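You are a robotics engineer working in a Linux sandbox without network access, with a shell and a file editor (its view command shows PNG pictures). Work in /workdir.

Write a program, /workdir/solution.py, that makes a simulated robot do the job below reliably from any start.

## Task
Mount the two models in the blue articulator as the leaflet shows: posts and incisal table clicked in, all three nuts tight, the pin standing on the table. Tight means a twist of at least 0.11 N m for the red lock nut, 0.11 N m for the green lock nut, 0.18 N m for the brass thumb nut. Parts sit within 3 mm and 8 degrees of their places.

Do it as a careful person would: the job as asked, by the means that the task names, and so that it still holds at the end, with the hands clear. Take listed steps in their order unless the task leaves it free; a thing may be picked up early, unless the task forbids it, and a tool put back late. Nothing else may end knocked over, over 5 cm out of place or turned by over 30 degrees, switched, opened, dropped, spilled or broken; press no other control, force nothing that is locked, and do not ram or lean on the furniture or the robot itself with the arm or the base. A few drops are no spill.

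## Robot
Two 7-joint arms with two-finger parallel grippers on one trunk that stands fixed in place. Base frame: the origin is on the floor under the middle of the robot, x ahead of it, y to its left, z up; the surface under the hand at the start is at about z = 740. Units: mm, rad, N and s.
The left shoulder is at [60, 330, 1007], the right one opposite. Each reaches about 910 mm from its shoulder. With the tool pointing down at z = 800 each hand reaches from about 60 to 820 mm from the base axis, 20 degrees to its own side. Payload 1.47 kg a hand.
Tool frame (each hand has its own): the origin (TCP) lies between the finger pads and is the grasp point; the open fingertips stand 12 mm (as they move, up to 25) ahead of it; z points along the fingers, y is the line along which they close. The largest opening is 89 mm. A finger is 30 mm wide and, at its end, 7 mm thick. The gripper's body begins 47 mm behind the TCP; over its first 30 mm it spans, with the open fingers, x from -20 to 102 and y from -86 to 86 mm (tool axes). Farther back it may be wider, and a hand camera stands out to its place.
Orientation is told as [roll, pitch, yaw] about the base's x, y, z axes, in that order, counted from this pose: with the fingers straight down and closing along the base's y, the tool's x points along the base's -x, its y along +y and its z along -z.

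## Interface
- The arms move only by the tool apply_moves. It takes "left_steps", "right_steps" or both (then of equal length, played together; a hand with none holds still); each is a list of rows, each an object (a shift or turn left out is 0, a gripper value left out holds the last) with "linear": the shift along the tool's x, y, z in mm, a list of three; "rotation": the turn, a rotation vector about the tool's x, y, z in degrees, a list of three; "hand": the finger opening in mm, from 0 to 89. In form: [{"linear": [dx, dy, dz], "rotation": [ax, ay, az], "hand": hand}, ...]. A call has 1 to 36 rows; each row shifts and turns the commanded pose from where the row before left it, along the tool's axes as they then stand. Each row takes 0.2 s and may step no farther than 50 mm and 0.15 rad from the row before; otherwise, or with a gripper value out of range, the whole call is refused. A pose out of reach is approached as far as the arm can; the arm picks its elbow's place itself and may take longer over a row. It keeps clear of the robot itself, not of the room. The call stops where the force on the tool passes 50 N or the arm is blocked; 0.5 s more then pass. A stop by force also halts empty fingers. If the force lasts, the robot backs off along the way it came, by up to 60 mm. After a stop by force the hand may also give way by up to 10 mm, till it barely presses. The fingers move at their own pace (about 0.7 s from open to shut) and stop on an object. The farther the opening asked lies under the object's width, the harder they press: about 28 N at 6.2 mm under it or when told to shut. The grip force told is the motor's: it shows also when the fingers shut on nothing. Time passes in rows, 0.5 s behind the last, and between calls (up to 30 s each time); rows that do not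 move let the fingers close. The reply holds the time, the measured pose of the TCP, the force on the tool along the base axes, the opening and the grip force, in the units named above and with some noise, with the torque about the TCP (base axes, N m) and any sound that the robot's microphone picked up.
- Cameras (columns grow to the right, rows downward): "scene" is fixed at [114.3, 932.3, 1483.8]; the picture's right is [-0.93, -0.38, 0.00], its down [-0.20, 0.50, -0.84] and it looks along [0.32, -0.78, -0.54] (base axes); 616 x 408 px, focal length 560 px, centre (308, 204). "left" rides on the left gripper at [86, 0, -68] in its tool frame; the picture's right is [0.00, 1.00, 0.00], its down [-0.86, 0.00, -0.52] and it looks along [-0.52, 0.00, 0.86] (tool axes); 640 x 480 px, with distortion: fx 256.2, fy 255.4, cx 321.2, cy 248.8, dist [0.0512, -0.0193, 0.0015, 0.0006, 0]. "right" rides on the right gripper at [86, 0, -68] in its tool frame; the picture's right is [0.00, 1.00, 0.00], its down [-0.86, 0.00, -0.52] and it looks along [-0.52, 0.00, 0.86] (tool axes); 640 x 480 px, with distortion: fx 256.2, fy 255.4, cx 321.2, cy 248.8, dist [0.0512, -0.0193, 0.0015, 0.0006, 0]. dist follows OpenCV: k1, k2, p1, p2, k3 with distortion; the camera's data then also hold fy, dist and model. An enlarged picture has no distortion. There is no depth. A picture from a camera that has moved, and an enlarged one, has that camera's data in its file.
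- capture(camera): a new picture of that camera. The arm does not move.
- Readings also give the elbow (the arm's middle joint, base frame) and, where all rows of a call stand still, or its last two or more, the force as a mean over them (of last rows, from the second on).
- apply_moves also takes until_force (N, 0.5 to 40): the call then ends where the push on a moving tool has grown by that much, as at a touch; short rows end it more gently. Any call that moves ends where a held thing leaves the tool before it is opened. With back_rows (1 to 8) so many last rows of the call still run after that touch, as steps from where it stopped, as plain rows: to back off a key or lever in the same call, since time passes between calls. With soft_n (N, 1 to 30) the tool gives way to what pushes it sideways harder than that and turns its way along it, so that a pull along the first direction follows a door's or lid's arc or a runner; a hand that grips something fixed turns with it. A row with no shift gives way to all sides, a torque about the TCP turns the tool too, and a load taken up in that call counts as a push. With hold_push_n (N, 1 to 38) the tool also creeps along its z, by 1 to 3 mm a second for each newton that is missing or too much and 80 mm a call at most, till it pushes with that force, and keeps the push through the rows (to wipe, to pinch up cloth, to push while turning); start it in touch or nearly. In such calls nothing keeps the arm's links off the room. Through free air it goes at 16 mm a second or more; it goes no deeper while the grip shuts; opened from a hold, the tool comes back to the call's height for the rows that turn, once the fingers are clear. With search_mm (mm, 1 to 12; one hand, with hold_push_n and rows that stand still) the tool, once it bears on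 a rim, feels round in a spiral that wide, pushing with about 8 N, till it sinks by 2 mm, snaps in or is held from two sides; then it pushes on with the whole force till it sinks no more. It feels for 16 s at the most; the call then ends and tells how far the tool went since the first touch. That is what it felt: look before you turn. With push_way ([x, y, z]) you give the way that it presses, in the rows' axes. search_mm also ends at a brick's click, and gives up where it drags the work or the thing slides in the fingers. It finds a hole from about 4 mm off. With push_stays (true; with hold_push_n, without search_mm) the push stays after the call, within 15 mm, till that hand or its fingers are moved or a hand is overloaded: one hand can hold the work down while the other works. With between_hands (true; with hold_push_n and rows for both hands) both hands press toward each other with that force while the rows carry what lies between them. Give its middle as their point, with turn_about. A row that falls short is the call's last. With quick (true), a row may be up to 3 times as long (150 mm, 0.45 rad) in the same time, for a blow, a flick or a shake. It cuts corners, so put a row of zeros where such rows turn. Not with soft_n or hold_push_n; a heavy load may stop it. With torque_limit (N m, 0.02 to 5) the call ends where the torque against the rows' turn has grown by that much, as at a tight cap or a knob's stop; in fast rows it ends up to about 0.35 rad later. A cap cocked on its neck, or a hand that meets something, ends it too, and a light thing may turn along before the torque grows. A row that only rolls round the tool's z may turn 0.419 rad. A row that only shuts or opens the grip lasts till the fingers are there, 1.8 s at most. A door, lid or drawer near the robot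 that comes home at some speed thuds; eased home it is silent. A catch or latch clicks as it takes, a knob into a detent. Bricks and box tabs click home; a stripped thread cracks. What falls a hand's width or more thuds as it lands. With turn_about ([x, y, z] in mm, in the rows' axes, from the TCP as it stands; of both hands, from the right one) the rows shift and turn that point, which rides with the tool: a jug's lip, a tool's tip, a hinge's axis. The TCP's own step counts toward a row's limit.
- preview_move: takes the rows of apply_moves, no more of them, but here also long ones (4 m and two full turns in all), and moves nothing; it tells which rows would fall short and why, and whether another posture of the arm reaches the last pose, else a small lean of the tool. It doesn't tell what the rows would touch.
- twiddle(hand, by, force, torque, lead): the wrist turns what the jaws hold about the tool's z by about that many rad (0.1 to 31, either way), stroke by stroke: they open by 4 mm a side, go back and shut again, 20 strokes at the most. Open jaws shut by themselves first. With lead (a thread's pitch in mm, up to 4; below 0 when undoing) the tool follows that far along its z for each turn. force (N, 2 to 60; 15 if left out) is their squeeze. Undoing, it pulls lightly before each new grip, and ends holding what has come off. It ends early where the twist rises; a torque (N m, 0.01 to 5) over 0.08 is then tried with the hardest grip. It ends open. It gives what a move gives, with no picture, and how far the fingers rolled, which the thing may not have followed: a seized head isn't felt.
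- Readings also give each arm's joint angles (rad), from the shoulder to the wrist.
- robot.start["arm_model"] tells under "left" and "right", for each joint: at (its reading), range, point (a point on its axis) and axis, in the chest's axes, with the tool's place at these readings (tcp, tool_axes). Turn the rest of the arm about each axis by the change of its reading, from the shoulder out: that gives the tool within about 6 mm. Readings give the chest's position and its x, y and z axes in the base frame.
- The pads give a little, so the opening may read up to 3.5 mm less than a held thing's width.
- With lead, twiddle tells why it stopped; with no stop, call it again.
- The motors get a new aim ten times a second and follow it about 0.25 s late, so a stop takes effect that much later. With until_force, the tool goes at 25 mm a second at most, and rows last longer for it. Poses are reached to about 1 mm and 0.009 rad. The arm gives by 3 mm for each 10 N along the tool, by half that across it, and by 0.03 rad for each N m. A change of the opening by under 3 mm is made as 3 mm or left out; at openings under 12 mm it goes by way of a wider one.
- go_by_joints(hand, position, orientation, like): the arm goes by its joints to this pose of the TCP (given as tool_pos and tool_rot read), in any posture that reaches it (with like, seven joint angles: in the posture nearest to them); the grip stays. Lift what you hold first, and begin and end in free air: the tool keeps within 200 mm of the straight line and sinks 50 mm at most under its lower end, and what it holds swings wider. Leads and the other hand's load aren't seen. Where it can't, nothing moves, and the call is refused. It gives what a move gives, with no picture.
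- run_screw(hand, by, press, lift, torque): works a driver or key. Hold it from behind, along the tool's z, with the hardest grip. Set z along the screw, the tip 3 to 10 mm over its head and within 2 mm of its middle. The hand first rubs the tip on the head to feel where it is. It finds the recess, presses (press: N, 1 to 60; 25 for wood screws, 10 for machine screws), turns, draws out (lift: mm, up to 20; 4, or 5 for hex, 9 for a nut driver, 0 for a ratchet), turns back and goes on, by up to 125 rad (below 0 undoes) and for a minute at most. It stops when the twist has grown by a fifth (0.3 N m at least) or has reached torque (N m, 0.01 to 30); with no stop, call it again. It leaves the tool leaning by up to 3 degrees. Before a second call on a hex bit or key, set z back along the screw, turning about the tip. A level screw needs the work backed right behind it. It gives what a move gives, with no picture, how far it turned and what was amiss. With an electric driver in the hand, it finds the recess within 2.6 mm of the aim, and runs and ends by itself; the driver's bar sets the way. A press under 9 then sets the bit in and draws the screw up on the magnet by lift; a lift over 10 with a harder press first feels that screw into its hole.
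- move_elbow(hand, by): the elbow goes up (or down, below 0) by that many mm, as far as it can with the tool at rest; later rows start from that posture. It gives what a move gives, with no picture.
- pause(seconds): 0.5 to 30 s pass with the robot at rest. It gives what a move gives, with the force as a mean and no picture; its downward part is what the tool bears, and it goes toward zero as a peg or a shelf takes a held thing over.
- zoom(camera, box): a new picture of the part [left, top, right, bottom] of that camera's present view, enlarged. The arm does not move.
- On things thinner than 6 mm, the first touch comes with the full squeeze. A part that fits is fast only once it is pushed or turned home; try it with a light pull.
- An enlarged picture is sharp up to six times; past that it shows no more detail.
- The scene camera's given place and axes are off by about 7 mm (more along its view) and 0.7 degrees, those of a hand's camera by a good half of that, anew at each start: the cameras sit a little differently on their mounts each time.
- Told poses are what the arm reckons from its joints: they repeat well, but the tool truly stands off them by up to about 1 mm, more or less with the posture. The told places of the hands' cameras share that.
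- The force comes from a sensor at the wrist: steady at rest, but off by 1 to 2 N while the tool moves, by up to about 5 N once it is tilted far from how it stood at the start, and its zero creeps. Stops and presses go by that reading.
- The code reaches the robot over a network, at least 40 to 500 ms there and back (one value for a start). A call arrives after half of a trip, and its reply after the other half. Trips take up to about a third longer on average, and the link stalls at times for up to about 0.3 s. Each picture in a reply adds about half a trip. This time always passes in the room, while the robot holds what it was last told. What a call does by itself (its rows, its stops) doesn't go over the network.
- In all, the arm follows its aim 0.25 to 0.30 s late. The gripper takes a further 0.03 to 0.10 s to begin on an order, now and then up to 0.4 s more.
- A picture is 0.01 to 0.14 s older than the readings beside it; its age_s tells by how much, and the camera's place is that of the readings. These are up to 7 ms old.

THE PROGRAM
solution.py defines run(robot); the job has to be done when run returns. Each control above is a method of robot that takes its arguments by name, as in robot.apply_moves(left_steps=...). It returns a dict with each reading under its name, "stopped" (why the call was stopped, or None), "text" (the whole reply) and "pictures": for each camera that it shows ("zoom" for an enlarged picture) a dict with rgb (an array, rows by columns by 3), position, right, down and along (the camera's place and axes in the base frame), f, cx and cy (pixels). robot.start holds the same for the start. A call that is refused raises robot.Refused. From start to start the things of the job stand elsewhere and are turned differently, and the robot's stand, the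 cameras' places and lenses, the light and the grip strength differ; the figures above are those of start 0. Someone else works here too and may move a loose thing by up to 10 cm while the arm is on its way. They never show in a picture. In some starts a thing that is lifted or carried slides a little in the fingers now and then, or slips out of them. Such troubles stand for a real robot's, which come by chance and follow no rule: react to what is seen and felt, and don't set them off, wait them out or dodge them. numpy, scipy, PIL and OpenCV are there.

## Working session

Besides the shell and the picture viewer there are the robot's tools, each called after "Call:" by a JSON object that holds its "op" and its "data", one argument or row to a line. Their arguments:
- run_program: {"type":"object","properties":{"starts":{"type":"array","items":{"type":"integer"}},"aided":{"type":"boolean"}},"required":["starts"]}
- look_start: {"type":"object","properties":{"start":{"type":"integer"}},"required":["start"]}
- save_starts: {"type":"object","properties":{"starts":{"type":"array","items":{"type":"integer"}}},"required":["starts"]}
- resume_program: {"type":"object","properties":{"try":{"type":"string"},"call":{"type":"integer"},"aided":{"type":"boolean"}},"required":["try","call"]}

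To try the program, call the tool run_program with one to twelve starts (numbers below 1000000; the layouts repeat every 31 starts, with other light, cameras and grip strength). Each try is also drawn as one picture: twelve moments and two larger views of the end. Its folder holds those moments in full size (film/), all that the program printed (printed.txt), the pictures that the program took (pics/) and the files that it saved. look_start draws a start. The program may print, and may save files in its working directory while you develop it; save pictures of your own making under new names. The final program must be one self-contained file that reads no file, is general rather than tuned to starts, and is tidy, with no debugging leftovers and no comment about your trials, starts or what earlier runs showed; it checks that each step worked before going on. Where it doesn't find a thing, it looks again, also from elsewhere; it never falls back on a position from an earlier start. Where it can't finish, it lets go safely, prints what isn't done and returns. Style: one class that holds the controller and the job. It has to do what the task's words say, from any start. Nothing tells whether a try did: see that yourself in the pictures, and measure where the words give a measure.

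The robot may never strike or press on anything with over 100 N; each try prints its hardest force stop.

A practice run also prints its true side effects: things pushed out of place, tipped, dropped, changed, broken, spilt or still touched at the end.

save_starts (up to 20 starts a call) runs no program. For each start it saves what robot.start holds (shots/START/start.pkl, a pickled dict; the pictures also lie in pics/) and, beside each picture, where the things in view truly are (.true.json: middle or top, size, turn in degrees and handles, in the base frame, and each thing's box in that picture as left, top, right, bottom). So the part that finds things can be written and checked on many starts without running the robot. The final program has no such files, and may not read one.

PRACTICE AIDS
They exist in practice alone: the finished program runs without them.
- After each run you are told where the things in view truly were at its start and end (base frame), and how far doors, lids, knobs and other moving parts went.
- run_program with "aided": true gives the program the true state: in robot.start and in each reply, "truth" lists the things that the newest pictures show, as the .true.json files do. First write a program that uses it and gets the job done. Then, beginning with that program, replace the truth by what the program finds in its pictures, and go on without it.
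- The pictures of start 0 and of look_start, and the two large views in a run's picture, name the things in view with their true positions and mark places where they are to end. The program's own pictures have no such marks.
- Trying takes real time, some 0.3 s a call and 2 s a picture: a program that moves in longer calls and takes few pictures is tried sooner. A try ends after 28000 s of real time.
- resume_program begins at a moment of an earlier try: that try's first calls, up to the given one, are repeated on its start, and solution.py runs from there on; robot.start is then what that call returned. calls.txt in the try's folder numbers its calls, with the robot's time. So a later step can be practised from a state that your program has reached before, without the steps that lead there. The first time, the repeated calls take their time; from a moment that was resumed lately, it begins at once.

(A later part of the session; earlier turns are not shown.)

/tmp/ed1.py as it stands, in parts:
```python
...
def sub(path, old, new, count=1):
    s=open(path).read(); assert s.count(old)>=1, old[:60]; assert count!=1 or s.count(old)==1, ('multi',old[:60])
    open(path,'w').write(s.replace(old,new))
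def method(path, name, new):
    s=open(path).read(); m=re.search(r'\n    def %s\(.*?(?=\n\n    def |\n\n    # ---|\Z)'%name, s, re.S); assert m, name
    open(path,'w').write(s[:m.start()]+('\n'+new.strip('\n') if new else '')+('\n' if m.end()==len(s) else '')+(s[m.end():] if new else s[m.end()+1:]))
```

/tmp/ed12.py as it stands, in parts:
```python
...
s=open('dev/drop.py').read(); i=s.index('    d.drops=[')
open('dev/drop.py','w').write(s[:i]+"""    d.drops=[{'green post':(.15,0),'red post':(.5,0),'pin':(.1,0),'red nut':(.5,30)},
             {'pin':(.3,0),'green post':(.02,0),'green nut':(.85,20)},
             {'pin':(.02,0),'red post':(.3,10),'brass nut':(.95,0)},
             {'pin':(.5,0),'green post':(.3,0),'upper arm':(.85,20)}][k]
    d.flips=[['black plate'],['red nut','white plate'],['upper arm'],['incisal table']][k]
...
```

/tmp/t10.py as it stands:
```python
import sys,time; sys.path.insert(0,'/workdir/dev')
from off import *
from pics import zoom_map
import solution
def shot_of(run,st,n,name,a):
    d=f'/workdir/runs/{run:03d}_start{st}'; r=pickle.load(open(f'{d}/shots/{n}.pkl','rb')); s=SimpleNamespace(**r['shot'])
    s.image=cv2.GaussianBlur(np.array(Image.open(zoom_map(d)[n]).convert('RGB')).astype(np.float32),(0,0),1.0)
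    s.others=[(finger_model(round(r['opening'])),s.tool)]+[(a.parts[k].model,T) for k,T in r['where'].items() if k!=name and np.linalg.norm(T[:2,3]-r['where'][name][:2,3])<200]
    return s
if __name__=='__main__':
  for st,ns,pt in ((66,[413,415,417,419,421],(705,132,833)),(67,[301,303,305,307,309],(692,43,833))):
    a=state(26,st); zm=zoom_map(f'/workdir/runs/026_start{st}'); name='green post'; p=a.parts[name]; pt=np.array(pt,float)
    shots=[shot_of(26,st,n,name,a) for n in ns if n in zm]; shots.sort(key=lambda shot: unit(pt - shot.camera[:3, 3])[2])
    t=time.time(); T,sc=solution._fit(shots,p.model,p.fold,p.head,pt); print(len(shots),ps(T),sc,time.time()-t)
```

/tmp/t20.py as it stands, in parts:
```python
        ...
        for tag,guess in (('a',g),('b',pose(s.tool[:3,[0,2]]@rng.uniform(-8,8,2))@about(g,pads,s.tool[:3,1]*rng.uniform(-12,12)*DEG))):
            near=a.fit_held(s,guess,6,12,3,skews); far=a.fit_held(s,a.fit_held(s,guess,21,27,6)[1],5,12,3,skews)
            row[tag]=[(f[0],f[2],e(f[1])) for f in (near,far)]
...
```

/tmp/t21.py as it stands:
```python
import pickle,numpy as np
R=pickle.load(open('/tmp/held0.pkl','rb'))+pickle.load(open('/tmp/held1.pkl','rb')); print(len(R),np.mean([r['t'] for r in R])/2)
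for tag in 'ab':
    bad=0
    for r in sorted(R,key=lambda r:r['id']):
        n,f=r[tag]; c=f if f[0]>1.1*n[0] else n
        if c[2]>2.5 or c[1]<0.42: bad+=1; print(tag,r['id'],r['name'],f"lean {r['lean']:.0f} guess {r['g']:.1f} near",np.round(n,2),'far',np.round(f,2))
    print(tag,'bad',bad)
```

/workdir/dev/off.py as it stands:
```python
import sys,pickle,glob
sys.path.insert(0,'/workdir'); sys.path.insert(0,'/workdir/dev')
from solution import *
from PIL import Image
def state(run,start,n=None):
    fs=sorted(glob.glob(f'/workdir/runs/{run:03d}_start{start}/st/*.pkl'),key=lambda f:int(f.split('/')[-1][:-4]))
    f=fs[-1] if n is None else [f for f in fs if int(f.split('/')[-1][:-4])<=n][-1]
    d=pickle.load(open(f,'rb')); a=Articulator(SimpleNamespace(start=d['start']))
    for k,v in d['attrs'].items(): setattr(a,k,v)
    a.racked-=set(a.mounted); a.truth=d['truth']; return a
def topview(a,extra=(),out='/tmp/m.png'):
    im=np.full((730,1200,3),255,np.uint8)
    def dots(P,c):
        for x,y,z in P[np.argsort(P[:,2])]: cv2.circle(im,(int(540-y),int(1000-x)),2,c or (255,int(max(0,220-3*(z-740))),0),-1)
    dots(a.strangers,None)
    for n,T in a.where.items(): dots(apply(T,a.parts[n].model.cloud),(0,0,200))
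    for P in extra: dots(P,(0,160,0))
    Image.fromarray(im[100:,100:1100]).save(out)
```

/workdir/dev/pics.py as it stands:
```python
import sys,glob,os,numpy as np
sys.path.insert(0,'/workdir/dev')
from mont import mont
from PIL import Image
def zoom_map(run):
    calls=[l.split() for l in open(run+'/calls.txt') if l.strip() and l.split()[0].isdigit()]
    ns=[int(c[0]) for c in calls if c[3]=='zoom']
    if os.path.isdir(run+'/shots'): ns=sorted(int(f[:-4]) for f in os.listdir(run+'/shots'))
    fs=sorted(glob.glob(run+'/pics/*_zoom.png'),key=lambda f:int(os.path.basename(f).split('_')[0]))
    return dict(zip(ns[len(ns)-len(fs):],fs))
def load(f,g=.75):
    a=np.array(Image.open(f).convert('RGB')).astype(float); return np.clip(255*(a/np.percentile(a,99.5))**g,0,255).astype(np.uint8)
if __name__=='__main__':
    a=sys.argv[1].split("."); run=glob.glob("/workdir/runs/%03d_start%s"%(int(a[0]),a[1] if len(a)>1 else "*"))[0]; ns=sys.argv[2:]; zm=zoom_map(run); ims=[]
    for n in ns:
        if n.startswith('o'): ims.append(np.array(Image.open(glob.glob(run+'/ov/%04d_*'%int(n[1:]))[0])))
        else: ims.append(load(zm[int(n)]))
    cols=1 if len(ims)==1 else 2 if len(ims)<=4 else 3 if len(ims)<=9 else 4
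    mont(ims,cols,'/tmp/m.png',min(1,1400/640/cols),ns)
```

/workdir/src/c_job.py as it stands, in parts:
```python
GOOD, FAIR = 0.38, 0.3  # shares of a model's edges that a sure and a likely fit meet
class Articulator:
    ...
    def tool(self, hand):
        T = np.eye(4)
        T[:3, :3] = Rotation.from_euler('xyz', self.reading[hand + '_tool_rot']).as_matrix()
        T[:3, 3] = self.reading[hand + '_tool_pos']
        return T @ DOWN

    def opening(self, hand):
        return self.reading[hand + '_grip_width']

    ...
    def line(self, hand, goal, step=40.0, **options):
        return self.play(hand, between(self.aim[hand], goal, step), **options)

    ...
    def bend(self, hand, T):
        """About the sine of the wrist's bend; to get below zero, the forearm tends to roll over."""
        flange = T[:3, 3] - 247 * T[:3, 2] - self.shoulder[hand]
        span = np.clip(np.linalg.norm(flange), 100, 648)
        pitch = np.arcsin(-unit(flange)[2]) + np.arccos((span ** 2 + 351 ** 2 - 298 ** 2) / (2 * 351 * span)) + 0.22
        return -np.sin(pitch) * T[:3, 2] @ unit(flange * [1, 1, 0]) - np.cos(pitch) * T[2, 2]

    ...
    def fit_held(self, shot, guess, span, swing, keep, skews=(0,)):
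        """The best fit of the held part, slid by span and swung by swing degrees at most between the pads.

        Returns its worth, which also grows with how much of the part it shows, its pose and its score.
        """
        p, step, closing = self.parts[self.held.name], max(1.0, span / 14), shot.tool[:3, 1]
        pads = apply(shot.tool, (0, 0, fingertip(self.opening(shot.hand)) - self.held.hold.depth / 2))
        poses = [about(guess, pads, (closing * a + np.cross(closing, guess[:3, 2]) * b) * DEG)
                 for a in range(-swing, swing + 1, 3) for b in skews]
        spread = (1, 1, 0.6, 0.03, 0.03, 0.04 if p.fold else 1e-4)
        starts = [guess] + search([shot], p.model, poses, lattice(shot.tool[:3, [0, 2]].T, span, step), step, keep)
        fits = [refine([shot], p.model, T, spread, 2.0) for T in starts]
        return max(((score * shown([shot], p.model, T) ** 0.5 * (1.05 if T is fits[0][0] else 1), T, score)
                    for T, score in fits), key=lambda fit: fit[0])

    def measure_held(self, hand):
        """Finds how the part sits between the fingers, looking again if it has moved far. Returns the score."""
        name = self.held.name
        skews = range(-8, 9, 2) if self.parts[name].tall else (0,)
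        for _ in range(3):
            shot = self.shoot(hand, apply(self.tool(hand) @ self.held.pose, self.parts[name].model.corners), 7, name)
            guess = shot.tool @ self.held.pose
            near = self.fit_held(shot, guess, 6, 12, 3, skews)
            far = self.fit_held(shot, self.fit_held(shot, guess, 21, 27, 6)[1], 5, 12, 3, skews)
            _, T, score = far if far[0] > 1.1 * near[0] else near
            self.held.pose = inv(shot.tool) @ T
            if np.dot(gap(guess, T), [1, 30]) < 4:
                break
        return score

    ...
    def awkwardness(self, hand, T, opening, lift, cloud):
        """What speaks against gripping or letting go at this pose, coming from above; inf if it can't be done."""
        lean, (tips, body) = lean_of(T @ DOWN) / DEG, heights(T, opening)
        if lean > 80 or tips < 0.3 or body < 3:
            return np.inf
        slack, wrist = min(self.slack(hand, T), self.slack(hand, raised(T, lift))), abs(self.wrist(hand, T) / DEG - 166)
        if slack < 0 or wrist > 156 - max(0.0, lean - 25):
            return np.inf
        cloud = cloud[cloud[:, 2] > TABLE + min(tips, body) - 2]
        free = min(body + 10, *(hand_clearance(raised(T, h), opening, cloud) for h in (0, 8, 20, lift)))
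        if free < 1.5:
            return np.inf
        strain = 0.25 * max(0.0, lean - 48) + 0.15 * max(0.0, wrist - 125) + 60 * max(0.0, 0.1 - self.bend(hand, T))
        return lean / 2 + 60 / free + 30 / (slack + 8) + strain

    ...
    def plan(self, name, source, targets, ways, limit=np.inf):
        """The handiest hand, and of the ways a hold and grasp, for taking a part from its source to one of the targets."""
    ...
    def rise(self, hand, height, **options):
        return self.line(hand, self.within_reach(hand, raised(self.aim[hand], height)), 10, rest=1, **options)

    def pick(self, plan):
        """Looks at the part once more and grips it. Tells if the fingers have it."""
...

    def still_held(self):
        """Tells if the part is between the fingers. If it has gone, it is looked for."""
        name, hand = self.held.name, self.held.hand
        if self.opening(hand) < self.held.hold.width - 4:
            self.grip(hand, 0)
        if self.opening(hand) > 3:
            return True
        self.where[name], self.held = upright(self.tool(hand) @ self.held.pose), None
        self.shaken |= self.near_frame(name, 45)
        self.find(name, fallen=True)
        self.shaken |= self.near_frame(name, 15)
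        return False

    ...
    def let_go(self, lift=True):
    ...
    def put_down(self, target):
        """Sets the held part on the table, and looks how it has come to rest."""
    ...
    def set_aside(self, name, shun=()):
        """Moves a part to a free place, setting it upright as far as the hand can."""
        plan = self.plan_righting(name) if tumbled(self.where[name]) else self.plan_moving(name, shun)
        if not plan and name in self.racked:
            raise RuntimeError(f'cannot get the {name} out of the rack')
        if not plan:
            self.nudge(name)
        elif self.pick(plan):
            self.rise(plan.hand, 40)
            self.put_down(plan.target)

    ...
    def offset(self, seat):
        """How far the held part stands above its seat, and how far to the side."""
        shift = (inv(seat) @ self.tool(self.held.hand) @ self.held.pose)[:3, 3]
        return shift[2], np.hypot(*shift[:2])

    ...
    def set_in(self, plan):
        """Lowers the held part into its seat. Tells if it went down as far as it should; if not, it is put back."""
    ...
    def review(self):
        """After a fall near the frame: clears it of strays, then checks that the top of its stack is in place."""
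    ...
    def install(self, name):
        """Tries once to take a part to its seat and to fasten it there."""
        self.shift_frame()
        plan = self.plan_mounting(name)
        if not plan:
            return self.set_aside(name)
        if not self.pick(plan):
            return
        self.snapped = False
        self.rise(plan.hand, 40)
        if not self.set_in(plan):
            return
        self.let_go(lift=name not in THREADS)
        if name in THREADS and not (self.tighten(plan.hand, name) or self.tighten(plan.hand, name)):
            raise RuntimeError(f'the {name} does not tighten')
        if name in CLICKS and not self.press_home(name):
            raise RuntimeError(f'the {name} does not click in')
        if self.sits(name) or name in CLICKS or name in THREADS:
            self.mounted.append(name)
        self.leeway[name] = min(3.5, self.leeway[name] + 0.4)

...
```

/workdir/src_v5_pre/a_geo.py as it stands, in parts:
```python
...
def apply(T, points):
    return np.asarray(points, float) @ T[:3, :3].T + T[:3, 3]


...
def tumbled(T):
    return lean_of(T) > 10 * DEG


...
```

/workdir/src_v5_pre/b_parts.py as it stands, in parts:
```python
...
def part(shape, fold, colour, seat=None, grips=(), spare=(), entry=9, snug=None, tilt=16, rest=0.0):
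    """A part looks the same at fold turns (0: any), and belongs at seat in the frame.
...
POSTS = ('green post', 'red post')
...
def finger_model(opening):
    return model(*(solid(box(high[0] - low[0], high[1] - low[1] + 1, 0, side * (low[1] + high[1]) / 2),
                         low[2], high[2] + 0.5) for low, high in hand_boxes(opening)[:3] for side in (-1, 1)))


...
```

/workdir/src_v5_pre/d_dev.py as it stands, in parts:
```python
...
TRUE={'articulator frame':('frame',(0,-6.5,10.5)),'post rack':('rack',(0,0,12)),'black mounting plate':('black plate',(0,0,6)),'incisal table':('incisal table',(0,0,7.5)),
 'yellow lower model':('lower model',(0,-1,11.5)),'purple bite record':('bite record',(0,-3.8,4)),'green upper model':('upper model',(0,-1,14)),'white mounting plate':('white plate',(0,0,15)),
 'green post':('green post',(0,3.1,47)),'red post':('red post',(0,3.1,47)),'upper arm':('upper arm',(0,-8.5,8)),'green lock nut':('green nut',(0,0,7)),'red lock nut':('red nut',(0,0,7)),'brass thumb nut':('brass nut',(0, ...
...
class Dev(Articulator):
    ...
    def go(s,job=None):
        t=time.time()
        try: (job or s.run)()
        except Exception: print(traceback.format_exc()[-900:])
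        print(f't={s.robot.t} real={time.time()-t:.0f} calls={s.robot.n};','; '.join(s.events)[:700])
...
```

```bash
cd /workdir; cat src/a_geo.py
```

```text
"""Mounts the two dental models in the blue articulator, step by step as its leaflet shows.

Parts are found by colour in pictures from the hand cameras and measured by fitting edge models
to enlarged pictures. Poses are 4 x 4 matrices; units are mm, rad and N.
"""
from contextlib import suppress
from functools import cache, partial
from itertools import islice, product
from types import SimpleNamespace

import cv2
import numpy as np
from scipy import ndimage
from scipy.interpolate import CubicSpline
from scipy.spatial import cKDTree
from scipy.spatial.transform import Rotation

DEG = np.pi / 180
TABLE = 740.0
VOXEL = 0.5


# ---------------------------------------------------------------- poses

def pose(shift=(0, 0, 0), turn=(0, 0, 0)):
    T = np.eye(4)
    T[:3, :3] = Rotation.from_rotvec(turn).as_matrix()
    T[:3, 3] = shift
    return T


def flat(x=0.0, y=0.0, z=0.0, yaw=0.0):
    return pose((x, y, z), (0, 0, yaw))


def inv(T):
    return np.linalg.inv(T)


def apply(T, points):
    return np.asarray(points, float) @ T[:3, :3].T + T[:3, 3]


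def unit(v):
    return v / np.maximum(np.linalg.norm(v, axis=-1, keepdims=True), 1e-9)


def turn_of(T):
    return Rotation.from_matrix(T[:3, :3]).as_rotvec()


def yaw_of(T):
    return np.arctan2(-T[0, 1], T[1, 1])


def upright(T):
    """The pose that a part would have there if it stood flat on the table."""
    return flat(*T[:2, 3], TABLE, yaw_of(T))


def lean_of(T):
    return np.arccos(np.clip(T[2, 2], -1, 1))


def standing(T):
    return lean_of(T) < 4 * DEG and T[2, 3] < TABLE + 2


def tumbled(T):
    return lean_of(T) > 10 * DEG


def wrap(angle, period=2 * np.pi):
    return (angle + period / 2) % period - period / 2


def raised(T, height):
    return pose((0, 0, height)) @ T


def about(T, point, turn):
    """T turned about a point, both given in the base frame."""
    return pose(point, turn) @ pose(-np.asarray(point)) @ T


def gap(A, B):
    """Distance and angle between two poses."""
    return np.linalg.norm(A[:3, 3] - B[:3, 3]), np.linalg.norm(turn_of(inv(A) @ B))


def lattice(axes, span, step):
    """Shifts along the axes, up to span either way."""
    steps = np.arange(-round(span / step), round(span / step) + 1) * step
    return np.array(list(product(steps, repeat=len(axes)))) @ np.asarray(axes, float)


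def attitudes(fold, spacing):
    """Evenly spread turns of a thing that looks the same at fold turns about its z (0: at any)."""
    count, steps = int(4 * np.pi / spacing ** 2), int(2 * np.pi / spacing / fold) if fold else 1
    return [flat(yaw=2.39996 * k) @ pose(turn=(np.arccos(1 - (2 * k + 1) / count), 0, 0))
            @ flat(yaw=2 * np.pi * step / steps / max(fold, 1)) for k in range(count) for step in range(steps)]


def between(A, B, step=40.0, turn=0.13):
    """Evenly spaced poses on the straight way from A to B, without A."""
    distance, angle = gap(A, B)
    count = int(np.ceil(max(distance / step, angle / turn, 1e-3)))
    shift, twist = B[:3, 3] - A[:3, 3], turn_of(inv(A) @ B)
    return [pose(shift * k / count) @ A @ pose(turn=twist * k / count) for k in range(1, count + 1)]


# ---------------------------------------------------------------- edge models

def circle(radius, x=0.0, y=0.0, corners=40):
    a = np.arange(corners) * 2 * np.pi / corners
    return np.c_[x + radius * np.cos(a), y + radius * np.sin(a)]


def rounded(corners, radii):
    corners, out = np.array(corners, float), []
    for a, b, c, r in zip(np.roll(corners, 1, 0), corners, np.roll(corners, -1, 0),
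                          np.broadcast_to(radii, len(corners))):
        if r <= 0:
            out.append(b)
            continue
        u, v = unit(a - b), unit(c - b)
        half = np.arccos(u @ v) / 2
        middle, arc = b + unit(u + v) * r / np.sin(half), np.pi - 2 * half
        first, last = b + u * r / np.tan(half) - middle, b + v * r / np.tan(half) - middle
        out += [middle + (first * np.sin((1 - t) * arc) + last * np.sin(t * arc)) / np.sin(arc)
                for t in np.linspace(0, 1, 5 if arc > 0.7 else 2)]
    return np.array(out)


def box(width, depth, x=0.0, y=0.0, radius=0.0):
    return rounded(np.array([[1, -1], [1, 1], [-1, 1], [-1, -1]]) * [width / 2, depth / 2] + [x, y], radius)


def mirrored(half, radii):
    return rounded(np.r_[half, np.array(half)[::-1] * [-1, 1]], radii + radii[::-1])


def solid(low, z0, z1, high=None, cut=False, show='tbs', at=np.eye(4), weight=1.0):
    """A prism or frustum, or a hole if cut. show picks its edges: top, bottom and sides."""
    return SimpleNamespace(low=low, high=low if high is None else high, z0=z0, z1=z1, cut=cut,
                           show=show, at=at, weight=weight)


def solid_edges(s, spacing=1.3):
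    """Points along a solid's edges, each with its tangent and the normals of its two faces."""
    n = len(s.low)
    low, high = np.c_[s.low, np.full(n, s.z0)], np.c_[s.high, np.full(n, s.z1)]
    low_next, high_next, up = np.roll(low, -1, 0), np.roll(high, -1, 0), np.tile([0, 0, 1.0], (n, 1))
    side = unit(np.cross(low_next - low, high - low)) * (-1 if s.cut else 1)
    before, always = np.roll(side, 1, 0), np.ones(n, bool)
    kinds = {'t': (high, high_next, side, up, side + up, always),
             'b': (low, low_next, side, -up, side + up, always),
             's': (low, high, side, before, side + before, (side * before).sum(1) < 0.6)}
    a, b, face1, face2, out, sharp = (np.concatenate(c) for c in zip(*(kinds[k] for k in s.show)))
    length = np.linalg.norm(b - a, axis=1)
    counts = np.maximum(1, np.round(length / spacing)).astype(int)
    i = np.repeat(np.arange(len(a)), counts)
    t = np.concatenate([(np.arange(k) + 0.5) / k for k in counts])[:, None]
    R = s.at[:3, :3].T
    return (apply(s.at, a[i] * (1 - t) + b[i] * t), unit(b - a)[i] @ R, face1[i] @ R, face2[i] @ R,
            unit(out)[i] @ R, sharp[i], s.weight * np.minimum(length / counts / spacing, 1)[i])


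def model(*solids):
    """Edge points to fit, voxels to tell what is hidden, and a point cloud to keep clear of."""
    m = SimpleNamespace()
    m.points, m.tangent, m.face1, m.face2, m.out, m.sharp, m.weight = (
        np.concatenate(c) for c in zip(*(solid_edges(s) for s in solids if s.show)))
    m.corners = np.concatenate([apply(s.at, np.c_[ring, np.full(len(ring), z)]) for s in solids
                                if not s.cut for ring, z in ((s.low, s.z0), (s.high, s.z1))])
    m.low, m.high = m.corners.min(0), m.corners.max(0)
    m.middle, m.radius = (m.low + m.high) / 2, np.linalg.norm(m.high - m.low) / 2
    m.voxels = np.zeros(np.ceil((m.high - m.low) / VOXEL).astype(int), bool)
    for s in solids:
        origin = np.r_[s.low, s.high].min(0)
        size = np.ceil((np.r_[s.low, s.high].max(0) - origin) * 4).astype(int) + 1
        for z in np.arange(s.z0 + 0.15, s.z1, 0.4):
            ring = s.low + (s.high - s.low) * (z - s.z0) / (s.z1 - s.z0)
            mask = np.zeros(size[::-1], np.uint8)
            cv2.fillPoly(mask, [np.round((ring - origin) * 4).astype(np.int32)], 1)
            if not s.cut:
                mask = cv2.erode(mask, np.ones((3, 3), np.uint8), borderValue=0)
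            xy = np.argwhere(mask.T) / 4 + origin
            cells = np.floor((apply(s.at, np.c_[xy, np.full(len(xy), z)]) - m.low) / VOXEL).astype(int)
            cells = cells[((cells >= 0) & (cells < m.voxels.shape)).all(1)]
            m.voxels[tuple(cells.T)] = not s.cut
    skin = np.argwhere(m.voxels & ~ndimage.binary_erosion(m.voxels))
    m.cloud = m.low + (skin[np.unique(skin // 9, axis=0, return_index=True)[1]] + 0.5) * VOXEL
    return m


def blocked(m, points, eye):
    """Which of the points the model hides from the eye, all in the model's own frame."""
    ray = unit(eye - points)
    ray[np.abs(ray) < 1e-6] = 1e-6
    a, b = (m.low - points) / ray, (m.high - points) / ray
    enter = np.maximum(np.minimum(a, b).max(1), 0)
    leave = np.minimum(np.maximum(a, b).min(1), np.linalg.norm(eye - points, axis=1))
    hidden, k = np.zeros(len(points), bool), np.flatnonzero(leave > enter)
    if len(k):
        inside = (leave - enter)[k, None]
        t = enter[k, None] + inside * np.linspace(0, 1, int(inside.max() / 0.9) + 2)
        cells = ((points[k, None] + t[..., None] * ray[k, None] - m.low) / VOXEL).astype(int)
        cells = np.clip(cells, 0, np.array(m.voxels.shape) - 1)
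        hidden[k] = m.voxels[cells[..., 0], cells[..., 1], cells[..., 2]].any(1)
    return hidden


def visible(shot, m, T, every=1):
    """Indices of the edge points that the shot shows, with its others, (model, pose) pairs, in the way."""
    eye = apply(inv(T), shot.camera[:3, 3])
    ray = unit(eye - m.points)
    facing1, facing2 = (ray * m.face1).sum(1), (ray * m.face2).sum(1)
    drawn = np.where(m.sharp, np.maximum(facing1, facing2) > 0.05, facing1 * facing2 < 0)
    k = np.flatnonzero(drawn & (np.abs((ray * m.tangent).sum(1)) < 0.95))[::every]
    k = k[~blocked(m, m.points[k] + 0.7 * m.out[k], eye)]
    for other, at in shot.others:
        k = k[~blocked(other, apply(inv(at) @ T, m.points[k] + 0.7 * m.out[k]), apply(inv(at), shot.camera[:3, 3]))]
    return k


def shown(shots, m, T):
    return sum(m.weight[visible(shot, m, T)].sum() for shot in shots)


# ---------------------------------------------------------------- fitting models to pictures

def project(shot, points, camera=None):
    """Pixels and depths of points in an undistorted picture."""
    d = apply(inv(shot.camera if camera is None else camera), points)
    depth = np.maximum(d[..., 2], 1.0)
    return shot.f * d[..., :2] / depth[..., None] + [shot.cx, shot.cy], depth


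def sample(image, pixels):
    pixels = pixels.astype(np.float32)
    return cv2.remap(image, pixels[..., 0], pixels[..., 1], cv2.INTER_LINEAR, borderMode=cv2.BORDER_REPLICATE)


def find_edges(shot, m, T, reach):
    """For each edge point in view, the three strongest colour steps across it within reach."""
    k = visible(shot, m, T)
    pixels, depth = project(shot, apply(T, m.points[k]))
    inside = (pixels > 4).all(1) & (pixels < np.array(shot.image.shape[1::-1]) - 5).all(1)
    k, pixels, scale = k[inside], pixels[inside], depth[inside] / shot.f
    if len(k) < 12:
        return None
    along = unit(project(shot, apply(T, m.points[k] + 0.2 * m.tangent[k]))[0] - pixels)
    across = along[:, ::-1] * [1, -1]
    length = int(np.ceil(reach / np.median(scale))) + 3
    s = np.arange(-length, length + 1.0)
    line = pixels[:, None] + s[:, None] * across[:, None]
    profile = np.mean([sample(shot.image, line + a * along[:, None]) for a in (-3, -1.5, 0, 1.5, 3)], 0)
    step = np.linalg.norm(profile[:, 2:] - profile[:, :-2], axis=2)
    step /= np.sqrt(np.linalg.norm(profile.mean(1), axis=1) + 30)[:, None]
    a, b, c = step[:, :-2], step[:, 1:-1], step[:, 2:]
    peak = np.where((b >= a) & (b > c), b, 0)
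    row, best = np.arange(len(k))[:, None], np.argsort(-peak, 1)[:, :3]
    fine = np.clip(0.5 * (a - c)[row, best] / np.minimum((a - 2 * b + c)[row, best], -1e-6), -0.5, 0.5)
    g = peak[row, best]
    return SimpleNamespace(shot=shot, points=m.points[k], weight=m.weight[k], across=across, scale=scale,
                           at=(pixels * across).sum(1)[:, None] + s[2:-2][best] + fine,
                           strength=g ** 2 / (g ** 2 + 0.2) * np.sqrt(g / np.maximum(g[:, :1], 1e-6)))


def edge_errors(edges, T, camera=None):
    pixels = project(edges.shot, apply(T, edges.points), camera)[0]
    return ((pixels * edges.across).sum(1)[:, None] - edges.at) * edges.scale[:, None]


def solve(errors, edges, x, spread, tolerance):
    """Robust step on the unknowns x, held to zero by their spread. Also tells the share of edges met."""
    now = errors(x)
    slope = np.stack([(errors(x + 1e-3 * d) - now)[:, 0] / 1e-3 for d in np.diag(spread)], 1)
    strength, weight = np.concatenate([e.strength for e in edges]), np.concatenate([e.weight for e in edges])
    row, step = np.arange(len(now)), np.zeros(len(x))
    for _ in range(10):
        match = strength / (1 + ((now + (slope @ step)[:, None]) / tolerance) ** 2) ** 2
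        best = match.argmax(1)
        w = match[row, best] * weight / 0.4 ** 2
        step = -np.linalg.solve(slope.T @ (slope * w[:, None]) + np.eye(len(x)),
                                slope.T @ (w * now[row, best]) + x / spread)
    return x + step * spread, match[row, best] @ weight / weight.sum()


def refine(shots, m, T, spread, reach=2.5):
    """Fits the pose near T; spread is the doubt in its shifts and turns. Returns it and its score."""
    def moved(x):
        return T @ pose(m.middle) @ pose(x[:3], x[3:]) @ pose(-m.middle)

    x, score = np.zeros(6), 0.0
    finest = max(0.7, 2.2 * project(shots[0], apply(T, m.middle))[1] / shots[0].f)
    for width in np.maximum([reach, 0.6 * reach, 0.4 * reach, 0, 0], finest):
        edges = list(filter(None, (find_edges(shot, m, moved(x), width) for shot in shots)))
        if not edges:
            return T, 0.0
        x, score = solve(lambda y: np.concatenate([edge_errors(e, moved(y)) for e in edges]), edges, x,
                         np.array(spread), 0.4 * width)
    return moved(x), score


def edge_maps(shot, shrink):
    """How clearly an edge of each of eight directions passes near each pixel of the shrunk picture."""
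    image = cv2.resize(shot.image, None, fx=shrink, fy=shrink, interpolation=cv2.INTER_AREA)
    dx, dy = cv2.Sobel(image, -1, 1, 0) / 4, cv2.Sobel(image, -1, 0, 1) / 4
    level = np.linalg.norm(cv2.blur(image, (3, 3)), axis=2) + 30
    steps = [np.linalg.norm(dx * np.cos(a) + dy * np.sin(a), axis=2) for a in np.arange(8) * np.pi / 8]
    maps = []
    for k in range(8):
        g = np.maximum(steps[k] - 1.3 * steps[k - 4], 0) ** 2 / level
        g = g / (g + 0.6)
        maps.append(0.5 * (cv2.GaussianBlur(g, (0, 0), 0.8) + cv2.dilate(g, np.ones((3, 3), np.uint8))))
    return np.pad(maps, ((0, 0), (1, 1), (1, 1)))


def search(shots, m, poses, shifts, step, keep=3, detail=500):
    """Slides each pose over the pictures' edges, by shifts about a step apart. Returns the best few that differ."""
    shrinks = [min(1.0, 1.3 * project(shot, apply(poses[0], m.middle))[1] / shot.f / step) for shot in shots]
    layers, found = [(shot, shrink, edge_maps(shot, shrink)) for shot, shrink in zip(shots, shrinks)], []
    for T in poses:
        met, total = np.zeros(len(shifts)), 0.0
        for shot, shrink, maps in layers:
            k = visible(shot, m, T, 1 + len(m.points) // detail)
            points = apply(T, m.points[k])
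            along = project(shot, apply(T, m.points[k] + 0.2 * m.tangent[k]))[0] - project(shot, points)[0]
            direction = np.round(np.arctan2(along[:, 0], -along[:, 1]) * 8 / np.pi).astype(int) % 8
            pixels = ((project(shot, points + shifts[:, None])[0] + 0.5) * shrink + 1).astype(int)
            u, v = np.clip(pixels[..., 0], 0, maps.shape[2] - 1), np.clip(pixels[..., 1], 0, maps.shape[1] - 1)
            met, total = met + maps[direction, v, u] @ m.weight[k], total + m.weight[k].sum()
        if total > 3:
            found.append((met.max() / total ** 0.7, pose(shifts[met.argmax()]) @ T))
    best = []
    for _, T in sorted(found, key=lambda f: -f[0]):
        if len(best) < keep and all(np.dot(gap(T, B), [1, m.radius]) > 4 * step for B in best):
            best.append(T)
    return best


def fit_any_way(shots, m, fold, anchor, point):
    """Fits a model that may lie any way up, with its anchor near the point. Returns the pose and its score."""
    def anchored(T):
        return pose(point - apply(T, anchor)) @ T

    step, space = max(1.5, m.radius / 14), np.eye(3)
    poses = [T for T in map(anchored, attitudes(fold, 11 * DEG)) if apply(T, m.cloud)[:, 2].min() > TABLE - 14]
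    poses = [anchored(T) for shot in (shots[0], shots[-1])
             for T in search([shot], m, poses, lattice(shot.camera[:3, :2].T, 7, step), step, 150, 250)]
    level = [anchored(flat(yaw=yaw * DEG)) for yaw in range(0, 360 // fold if fold else 1, 10)]
    shifts = lattice(space, 9, step)
    fits = []
    for T in search(shots, m, poses, shifts, step, 16, 250) + search(shots, m, level, shifts, step, 4, 250):
        near = [about(T, apply(T, m.middle), turn) for turn in lattice(space, 0.08, 0.08)]
        for T in search(shots, m, near, lattice(space, step, step / 2), step / 2, 1, 250):
            for reach in (step, 1.5):
                T, score = refine(shots, m, T, (3, 3, 3, 0.1, 0.1, 0.1 if fold else 1e-4), reach)
            if apply(T, m.cloud)[:, 2].min() > TABLE - 4:
                fits.append((score * shown(shots, m, T) ** 0.3, T, score))
    return max(fits, key=lambda fit: fit[0], default=(0, pose(point), 0.0))[1:]


# ---------------------------------------------------------------- wide views of the table

CELL = 3.0
GRID = np.stack(np.meshgrid(np.arange(270, 1000, CELL), np.arange(-660, 540, CELL), indexing='ij'), -1)

# Lowest and highest brightness, redness and blueness, as logarithms of their ratio to the table's.
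COLOURS = {'table': ((-0.7, -0.08, -0.07), (0.2, 0.07, 0.06)), 'blue': ((-1.2, -0.5, 0.17), (0.6, 0.0, 0.7)),
           'white': ((0.12, 0.07, -0.04), (1.5, 0.24, 0.13)), 'black': ((-2.5, 0.05, -0.01), (-0.1, 0.26, 0.18)),
           'yellow': ((-1.4, 0.09, -1.5), (1.2, 0.55, -0.06)), 'purple': ((-1.2, 0.2, 0.25), (0.7, 1.0, 1.2)),
           'mint': ((0.17, -0.09, -0.11), (0.9, 0.08, 0.05)), 'green': ((-1.8, -1.5, -1.2), (0.4, -0.14, -0.11)),
           'red': ((-1.8, 0.4, -0.25), (0.6, 2.5, 0.22))}


def from_above(view, image, height):
    """The image laid onto the grid at a height over the table; zero where the view doesn't reach."""
    pixels, depth = project(view, np.dstack([GRID, np.full(GRID.shape[:2], TABLE + height)]))
    seen = (pixels > 1).all(2) & (pixels < np.array(image.shape[1::-1]) - 2).all(2) & (depth > 50)
    return (sample(image.astype(np.float32), pixels).T * seen.T).T


def tones(view):
    """Each pixel's colour relative to that of the table near it, which takes out light and colour cast."""
    def smooth(image, width):
        small = cv2.resize(image.astype(np.float32), None, fx=0.25, fy=0.25, interpolation=cv2.INTER_AREA)
        return cv2.resize(cv2.GaussianBlur(small, (0, 0), width / 4), image.shape[1::-1])

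    red, green, blue = np.log(view.image + 4).transpose(2, 0, 1)
    tone = np.dstack([(red + green + blue) / 3, red - green, blue - green])
    ahead = from_above(view, tone, 0)[(GRID[..., 0] < 760) & (np.abs(GRID[..., 1]) < 450)]
    table = usual = np.median(ahead[ahead[:, 0] > np.log(45)], 0)
    for width, tolerance in ((60, 0.6), (35, 0.35), (22, 0.2)):
        weight = np.exp(-(((tone - table)[..., 0] / tolerance) ** 2 + ((tone - usual)[..., 1] / 0.05) ** 2
                          + ((tone - usual)[..., 2] / 0.04) ** 2) / 2)
        table = (smooth(tone * weight[..., None], width) + 0.1 * table) / (smooth(weight, width)[..., None] + 0.1)
    return tone - table


def painted(view, colour):
    low, high = COLOURS[colour]
    return ((view.tones > low) & (view.tones < high)).all(2)


def spots(view, m, colour, fold):
    """The two likeliest places of a part, with their scores: its colour within its outline and table round it."""
    height = 0.7 * np.percentile(m.cloud[:, 2], 90)
    inner, outer = (from_above(view, painted(view, c), height) for c in (colour, 'table'))
    outline = (m.low[:2] + np.argwhere(m.voxels.any(2))[::3] * VOXEL) @ np.eye(2, 3)
    half = int(np.linalg.norm(outline, axis=1).max() / CELL) + 8
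    yaws, scores = np.arange(0, 360 / fold if fold else 1, 10) * DEG, []
    for yaw in yaws:
        inside = np.zeros((2 * half + 1,) * 2, bool)
        inside[tuple(np.round(apply(flat(yaw=yaw), outline)[:, :2] / CELL).astype(int).T + half)] = True
        ring = np.abs(ndimage.distance_transform_edt(~inside) * CELL - 10) < 5
        scores.append(cv2.filter2D(inner, -1, inside / inside.sum()) * cv2.filter2D(outer, -1, ring / ring.sum()) ** 2)
    best, turn, found = np.max(scores, 0), np.argmax(scores, 0), []
    for _ in range(2):
        cell = np.unravel_index(best.argmax(), best.shape)
        found.append((best[cell], flat(*GRID[cell], TABLE, yaws[turn[cell]])))
        best[np.linalg.norm(GRID - GRID[cell], axis=2) < half * CELL] = 0
    return found


def cover(view, mask, known, value):
    """Paints over the (model, pose) pairs in a mask of the view."""
    mask = mask.astype(np.uint8)
    for m, T in known:
        hull = cv2.convexHull(project(view, apply(T, m.corners))[0].round().astype(np.int32))
        cv2.polylines(cv2.fillConvexPoly(mask, hull, value), [hull], True, value, 9)
    return mask


def lumps(views, colour, alike, cloud):
    """Middles and sizes of what has this colour in most views, apart from the (model, pose) pairs alike and the cloud."""
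    levels = np.arange(3, 125, 4)
    masks = [cover(view, painted(view, colour), alike, 0) for view in views]
    votes = sum(np.dstack([from_above(view, mask, level) for level in levels]) for view, mask in zip(views, masks))
    cells = np.argwhere(votes > max(1.4, 0.6 * len(views) - 0.4))
    points = np.c_[GRID[cells[:, 0], cells[:, 1]], TABLE + levels[cells[:, 2]]]
    free, filled = cKDTree(cloud).query(points)[0] > 5.5, np.zeros(votes.shape, bool)
    filled[tuple(cells[free].T)] = True
    labels, weights = ndimage.label(filled)[0][tuple(cells.T)], votes[tuple(cells.T)] ** 6
    points[:, 2] -= np.interp(points[:, 2] - TABLE, (30, 60), (6, 0))  # seen from above, low things seem to reach higher
    return [(np.average(points[labels == k], 0, weights[labels == k]), (labels == k).sum())
            for k in np.unique(labels[free]) if (labels == k).sum() > 8]


def relief(views, known):
    """Points on whatever else stands on the table; known are the (model, pose) pairs to leave out.

    Space is empty where a view sees table through it. Wide things are taken for leaflets that lean back.
    """
    levels = np.arange(0, 55, 6)
    empty = np.zeros(GRID.shape[:2] + levels.shape, bool)
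    for view in views:
        even = ndimage.morphological_gradient(view.tones[..., 0], 3) < 0.13
        bare = cover(view, ndimage.binary_opening(painted(view, 'table') & even, np.ones((9, 9))), known, 1)
        empty |= np.dstack([from_above(view, bare, level) > 0.5 for level in levels])
    taken = ndimage.binary_opening(~empty[..., 0], np.ones((3, 3)))
    heights = ndimage.maximum_filter(taken * 6.0 * np.cumprod(~empty, 2).sum(2), 7) * taken
    heights = ndimage.grey_closing(heights, 7)
    wide = ndimage.maximum_filter(ndimage.minimum_filter(taken, 31), 31) & (GRID[..., 0] > 500)
    behind = np.zeros(GRID.shape[1])
    for row in range(len(GRID)):
        behind = (behind + CELL) * wide[row]
        heights[row] = np.where(wide[row], 1.38 * behind + 3, heights[row])
    heights, places = heights[::2, ::2], GRID[::2, ::2]
    lowest = ndimage.minimum_filter(heights, 3)
    layers = [(heights > z) & (lowest < z) for z in range(3, 300, 9)]
    return np.concatenate([np.c_[places[heights > 0], TABLE + heights[heights > 0]]] + [
        np.c_[places[wall], np.full(wall.sum(), TABLE + 3.0 + 9 * k)] for k, wall in enumerate(layers)])
```

```bash
cd /workdir; export OMP_NUM_THREADS=1; cat > /tmp/e41.py <<'E'
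exec(open('/tmp/ed1.py').read())
P='/workdir/src/c_job.py'
sub(P," / (2 * 351 * span)) + 0.22"," / (2 * 351 * span))")
sub(P,"60 * max(0.0, 0.1 - self.bend(hand, T))","60 * max(0.0, -self.bend(hand, T))")
sub(P,'''        skews = range(-8, 9, 2) if self.parts[name].tall else (0,)
''','''        skews, slide = range(-8, 9, 2) if self.parts[name].tall else (0,), 42 if name in POSTS else 21
''')
sub(P,"self.fit_held(shot, guess, 21, 27, 6)[1]","self.fit_held(shot, guess, slide, 27, 6)[1]")
sub(P,"max(1.0, span / 14), shot.tool[:3, 1]","np.clip(span / 14, 1, 2), shot.tool[:3, 1]")
sub(P,'''    def still_held(self):''','''    def lift(self):
        """Raises the held part from where it stood, and farther if it is a post that has slid down between the pads."""
        name, hand = self.held.name, self.held.hand
        self.rise(hand, 40)
        if name in POSTS and self.opening(hand) > self.held.hold.width - 4:
            self.measure_held(hand)
            self.rise(hand, np.clip(40 - (self.tool(hand) @ self.held.pose - self.held.source)[2, 3], 0, 45))

    def still_held(self):''')
sub(P,'''            self.rise(plan.hand, 40)
            self.put_down(plan.target)''','''            self.lift()
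            self.put_down(plan.target)''')
sub(P,'''        self.rise(plan.hand, 40)
        if not self.set_in(plan):''','''        self.lift()
        if not self.set_in(plan):''')
E
python3 /tmp/e41.py; ./build.sh dev/full.py; sed -i 's/a.fit_held(s,guess,21,27,6)/a.fit_held(s,guess,42 if name in POSTS else 21,27,6)/' /tmp/t20.py
(python3 /tmp/t20.py 0 "green post" "red post" & python3 /tmp/t20.py 1 "green post" "red post"; wait); python3 /tmp/t21.py
```

```text
82 0.6125581584325651
a 22.43.261 red post lean 8 guess 0.9 near [6.85 0.5  2.79] far [6.68 0.5  0.83]
a 29.70.405 green post lean 0 guess 1.1 near [8.52 0.64 2.52] far [8.3  0.59 1.24]
a 29.70.479 green post lean 0 guess 2.2 near [8.06 0.61 2.67] far [8.36 0.6  2.01]
a 29.71.432 red post lean 5 guess 2.8 near [9.52 0.66 2.68] far [9.51 0.66 2.63]
a 29.71.445 red post lean 5 guess 2.6 near [8.95 0.63 2.68] far [8.95 0.63 2.7 ]
a 29.71.454 red post lean 5 guess 2.5 near [9.09 0.64 2.58] far [9.09 0.64 2.61]
a 29.75.356 green post lean 90 guess 6.5 near [5.7  0.54 6.36] far [5.54 0.57 5.29]
a 38.107.291 green post lean 16 guess 32.0 near [ 4.21  0.28 37.5 ] far [ 4.52  0.31 35.58]
a 38.107.297 green post lean 25 guess 40.7 near [ 5.02  0.36 40.68] far [ 5.03  0.36 40.6 ]
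a 38.93.282 red post lean 0 guess 0.9 near [7.09 0.53 3.56] far [6.83 0.53 0.73]
a bad 10
b 22.39.336 red post lean 12 guess 1.0 near [8.6  0.63 2.64] far [9.16 0.64 2.3 ]
b 22.44.347 red post lean 0 guess 1.3 near [6.99 0.58 1.19] far [7.74 0.56 3.19]
b 29.62.377 red post lean 90 guess 0.6 near [5.64 0.59 5.28] far [6.04 0.68 1.53]
b 29.63.289 green post lean 32 guess 0.4 near [5.63 0.55 3.69] far [5.88 0.54 2.27]
b 29.63.388 red post lean 0 guess 0.8 near [8.11 0.58 2.66] far [8.19 0.59 2.25]
b 29.70.415 green post lean 1 guess 2.6 near [7.43 0.56 3.65] far [7.81 0.58 1.62]
b 29.71.432 red post lean 5 guess 2.8 near [9.06 0.66 2.66] far [9.45 0.66 2.98]
b 29.75.356 green post lean 90 guess 6.5 near [5.27 0.58 5.32] far [ 5.41  0.45 26.05]
b 38.104.259 green post lean 0 guess 1.7 near [6.42 0.49 2.78] far [6.72 0.49 3.37]
b 38.107.291 green post lean 16 guess 32.0 near [ 3.78  0.25 24.45] far [ 3.91  0.28 28.49]
b 38.107.297 green post lean 25 guess 40.7 near [ 4.28  0.3  41.55] far [ 3.89  0.29 33.9 ]
b 38.107.491 red post lean 0 guess 1.9 near [6.32 0.52 2.09] far [7.27 0.56 3.65]
b 38.93.282 red post lean 0 guess 0.9 near [6.44 0.53 2.09] far [7.54 0.54 3.03]
b bad 13
```

```bash
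cd /workdir; export OMP_NUM_THREADS=1; cat > /tmp/t22.py <<'E'
exec(open('/tmp/t10.py').read().split("if __name__")[0])
d='/workdir/runs/038_start107'; a=state(38,107,276); zm=zoom_map(d); ims=[]
r0=pickle.load(open(f'{d}/shots/291.pkl','rb'))
for n in (291,292,293,294):
    r=pickle.load(open(f'{d}/shots/{n}.pkl','rb')); s=SimpleNamespace(**r['shot']); name='green post'
    t=r['truth']['green post']
    s.image=cv2.GaussianBlur(np.array(Image.open(zm[n]).convert('RGB')).astype(np.float32),(0,0),1.0); s.others=[(finger_model(round(r['opening'])),s.tool)]
    a.held=SimpleNamespace(**r0['held']); a.reading[s.hand+'_grip_width']=r['opening']; g=s.tool@a.held.pose
    e=lambda T: (apply(T,TRUE[t['name']][1])-t['centre']).round(1)
    sk=range(-8,9,2)
    near=a.fit_held(s,g,6,12,3,sk); w=a.fit_held(s,g,42,27,6); far=a.fit_held(s,w[1],5,12,3,sk)
    w2=a.fit_held(s,g,42,27,6,(-8,0,8)); far2=a.fit_held(s,w2[1],5,12,3,sk)
    print(n,e(g),*[(round(f[0],2),round(f[2],2),e(f[1])) for f in (near,w,far,w2,far2)],sep='\n   ')
E
python3 /tmp/t22.py
```

```text
291
   [-5.4 -8.1 30.5]
   (np.float64(4.21), np.float64(0.28), array([-1.4, -7. , 36.8]))
   (np.float64(4.01), np.float64(0.25), array([-4.1, -8. , 30.5]))
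   (np.float64(4.52), np.float64(0.31), array([ 0.5, -5.9, 35.1]))
   (np.float64(5.41), np.float64(0.32), array([ 6.9, -2.3, 51.2]))
   (np.float64(5.65), np.float64(0.31), array([ 6.8, -2.4, 51.3]))
292
   [-5.4 -8.1 30.5]
   (np.float64(3.82), np.float64(0.24), array([-4.1, -7.9, 30.5]))
   (np.float64(3.98), np.float64(0.34), array([-15.1, -11.2, -16.3]))
   (np.float64(4.71), np.float64(0.38), array([-15.2, -11.3, -16.5]))
   (np.float64(4.6), np.float64(0.28), array([ 7.7, -3. , 47.1]))
   (np.float64(5.63), np.float64(0.33), array([ 8.4, -2.9, 51.7]))
293
   [-5.4 -8.1 30.5]
   (np.float64(4.1), np.float64(0.26), array([-4.5, -8.6, 30.5]))
   (np.float64(4.1), np.float64(0.26), array([-4.5, -8.6, 30.5]))
   (np.float64(4.19), np.float64(0.27), array([-4.5, -8.6, 30.5]))
   (np.float64(4.1), np.float64(0.26), array([-4.5, -8.6, 30.5]))
   (np.float64(4.19), np.float64(0.27), array([-4.5, -8.6, 30.5]))
294
   [-5.4 -8.1 30.5]
   (np.float64(4.23), np.float64(0.26), array([-0.5, -3.9, 34.7]))
   (np.float64(4.06), np.float64(0.26), array([-4.1, -8. , 30.4]))
   (np.float64(4.51), np.float64(0.3), array([-1.7, -5.2, 36.7]))
   (np.float64(4.98), np.float64(0.3), array([10.2, -1.8, 56.6]))
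   (np.float64(5.6), np.float64(0.33), array([11.8, -1.2, 55.4]))
```

```bash
cd /workdir; export OMP_NUM_THREADS=1; cat > /tmp/e42.py <<'E'
exec(open('/tmp/ed1.py').read())
P='/workdir/src/c_job.py'
sub(P,'''        skews, slide = range(-8, 9, 2) if self.parts[name].tall else (0,), 42 if name in POSTS else 21
''','''        skews = range(-8, 9, 2) if self.parts[name].tall else (0,)
''')
sub(P,"self.fit_held(shot, guess, slide, 27, 6)[1]","self.fit_held(shot, guess, 21, 27, 6)[1]")
sub(P,"np.clip(span / 14, 1, 2), shot.tool[:3, 1]","max(1.0, span / 14), shot.tool[:3, 1]")
method(P,'lift','''
    def lift(self):
        """Raises the held part. A post that stays behind, sliding between the pads, is set back; then it tells False."""
        name, hand, source, start = self.held.name, self.held.hand, self.held.source, self.aim[self.held.hand]
        self.rise(hand, 40)
        if name not in POSTS or tumbled(source) or self.opening(hand) < self.held.hold.width - 4:
            return True
        if self.measure_held(hand) > GOOD and self.offset(source)[0] > 27:
            return True
        self.line(hand, start, 4, until_force=4)
        self.let_go()
        self.where[name] = source
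        self.misses.append(start)
        return False
''')
sub(P,'''        elif self.pick(plan):
            self.lift()
''','''        elif self.pick(plan) and self.lift():
''')
sub(P,'''        if not self.pick(plan):
            return
        self.snapped = False
        self.lift()
        if not self.set_in(plan):
            return
''','''        if not (self.pick(plan) and self.lift()):
            return
        self.snapped = False
        if not self.set_in(plan):
            return
''')
E
python3 /tmp/e42.py; sed -i 's/a.fit_held(s,guess,42 if name in POSTS else 21,27,6)/a.fit_held(s,guess,21,27,6)/' /tmp/t20.py; ls runs/038_start107/st | sort -n | tr '\n' ' '; sed -n '275,292p' runs/038_start107/calls.txt | cut -c1-120
cat > dev/x.py <<'E'
def run(robot):
    d=Dev(robot,'/workdir/runs/038_start107/st/278.pkl')
    def job():
        for name in POSTS:
            for k in range(4):
                if name in d.mounted: break
                d.review() if d.shaken else d.install(name)
    d.go(job)
E
./build.sh dev/x.py
(python3 /tmp/t20.py 0 "black plate" "incisal table" "lower model" "bite record" "upper model" "white plate" "upper arm" "green nut" "red nut" "brass nut" & python3 /tmp/t20.py 1 "black plate" "incisal table" "lower model" "bite record" "upper model" "white plate" "upper arm" "green nut" "red nut" "brass nut"; wait); python3 /tmp/t21.py
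```

```text
67.pkl 104.pkl 126.pkl 163.pkl 189.pkl 213.pkl 231.pkl 255.pkl 278.pkl 303.pkl 343.pkl 369.pkl 387.pkl 424.pkl 456.pkl 482.pkl 523.pkl 534.pkl 555.pkl 577.pkl 601.pkl 650.pkl 738.pkl 793.pkl 820.pkl 862.pkl 909.pkl 947.pkl 275 483.1 s apply_moves
276 484.5 s apply_moves
277 484.6 s zoom
278 485.0 s zoom
279 490.3 s apply_moves
280 491.5 s apply_moves
281 494.6 s apply_moves
282 494.6 s zoom
283 496.4 s apply_moves
284 497.6 s apply_moves
285 498.9 s apply_moves
286 501.3 s apply_moves
287 502.7 s apply_moves
288 504.3 s apply_moves
289 508.3 s apply_moves
290 509.6 s apply_moves
291 509.6 s zoom
292 510.6 s zoom
384 0.38976909033954144
a 29.71.736 green nut lean 0 guess 0.9 near [3.93 0.46 4.82] far [3.86 0.45 0.74]
a 29.71.797 green nut lean 7 guess 4.5 near [3.85 0.45 1.44] far [4.65 0.51 3.5 ]
a 29.71.811 green nut lean 8 guess 3.1 near [4.86 0.54 2.88] far [4.92 0.55 2.72]
a 29.71.827 green nut lean 7 guess 3.4 near [4.96 0.55 3.15] far [5.04 0.56 2.99]
a 29.71.911 green nut lean 7 guess 2.5 near [4.93 0.54 2.55] far [4.94 0.54 2.57]
a 29.71.924 green nut lean 6 guess 2.8 near [5.07 0.56 2.62] far [5.04 0.56 2.52]
a 29.75.135 lower model lean 0 guess 0.5 near [6.74 0.48 3.18] far [7.16 0.54 1.23]
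a 29.75.194 bite record lean 20 guess 1.1 near [10.18  0.58  3.23] far [10.71  0.58  3.06]
a bad 8
b 22.36.154 lower model lean 0 guess 0.6 near [6.15 0.45 4.96] far [6.15 0.45 4.95]
b 22.39.110 incisal table lean 0 guess 1.2 near [5.6  0.71 1.98] far [ 6.85  0.64 10.71]
b 22.39.189 lower model lean 0 guess 0.8 near [5.8  0.46 4.28] far [6.27 0.5  0.65]
b 22.44.413 green nut lean 0 guess 0.8 near [5.12 0.59 4.66] far [5.17 0.6  4.48]
b 22.45.378 green nut lean 0 guess 0.4 near [5.44 0.61 3.78] far [6.01 0.64 2.77]
b 29.63.173 lower model lean 0 guess 0.7 near [6.33 0.5  4.57] far [6.63 0.5  5.81]
b 29.71.1019 green nut lean 7 guess 2.4 near [4.49 0.52 3.91] far [4.5  0.52 1.71]
b 29.71.1037 green nut lean 7 guess 2.5 near [4.75 0.55 3.62] far [5.02 0.55 2.38]
b 29.71.650 green nut lean 5 guess 1.0 near [4.55 0.53 2.53] far [4.55 0.51 1.14]
b 29.71.767 green nut lean 6 guess 2.3 near [3.84 0.44 5.59] far [4.19 0.46 1.51]
b 29.71.781 green nut lean 6 guess 2.4 near [4.58 0.53 2.56] far [4.25 0.47 0.58]
b 29.71.797 green nut lean 7 guess 4.5 near [3.97 0.47 2.99] far [4.36 0.51 1.69]
b 29.71.827 green nut lean 7 guess 3.4 near [4.63 0.54 4.9 ] far [4.37 0.49 4.36]
b 29.71.870 green nut lean 5 guess 0.5 near [4.07 0.46 8.94] far [4.57 0.5  3.04]
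b 29.71.911 green nut lean 7 guess 2.5 near [4.42 0.49 5.67] far [4.54 0.51 5.79]
b 29.71.947 green nut lean 0 guess 1.0 near [4.22 0.47 8.46] far [4.47 0.5  8.52]
b 29.71.964 green nut lean 7 guess 1.3 near [3.87 0.45 1.4 ] far [4.58 0.51 2.61]
b 29.75.194 bite record lean 20 guess 1.1 near [10.2   0.58  3.13] far [10.71  0.58  3.24]
b 38.105.168 lower model lean 0 guess 2.3 near [6.82 0.46 5.37] far [6.91 0.47 5.9 ]
b 38.106.137 lower model lean 0 guess 0.8 near [6.35 0.5  6.35] far [6.69 0.5  4.94]
b 38.94.412 green nut lean 0 guess 3.2 near [5.85 0.69 2.53] far [5.18 0.61 4.59]
b 38.97.144 lower model lean 0 guess 0.5 near [6.29 0.5  2.58] far [6.57 0.5  2.5 ]
b bad 22
```

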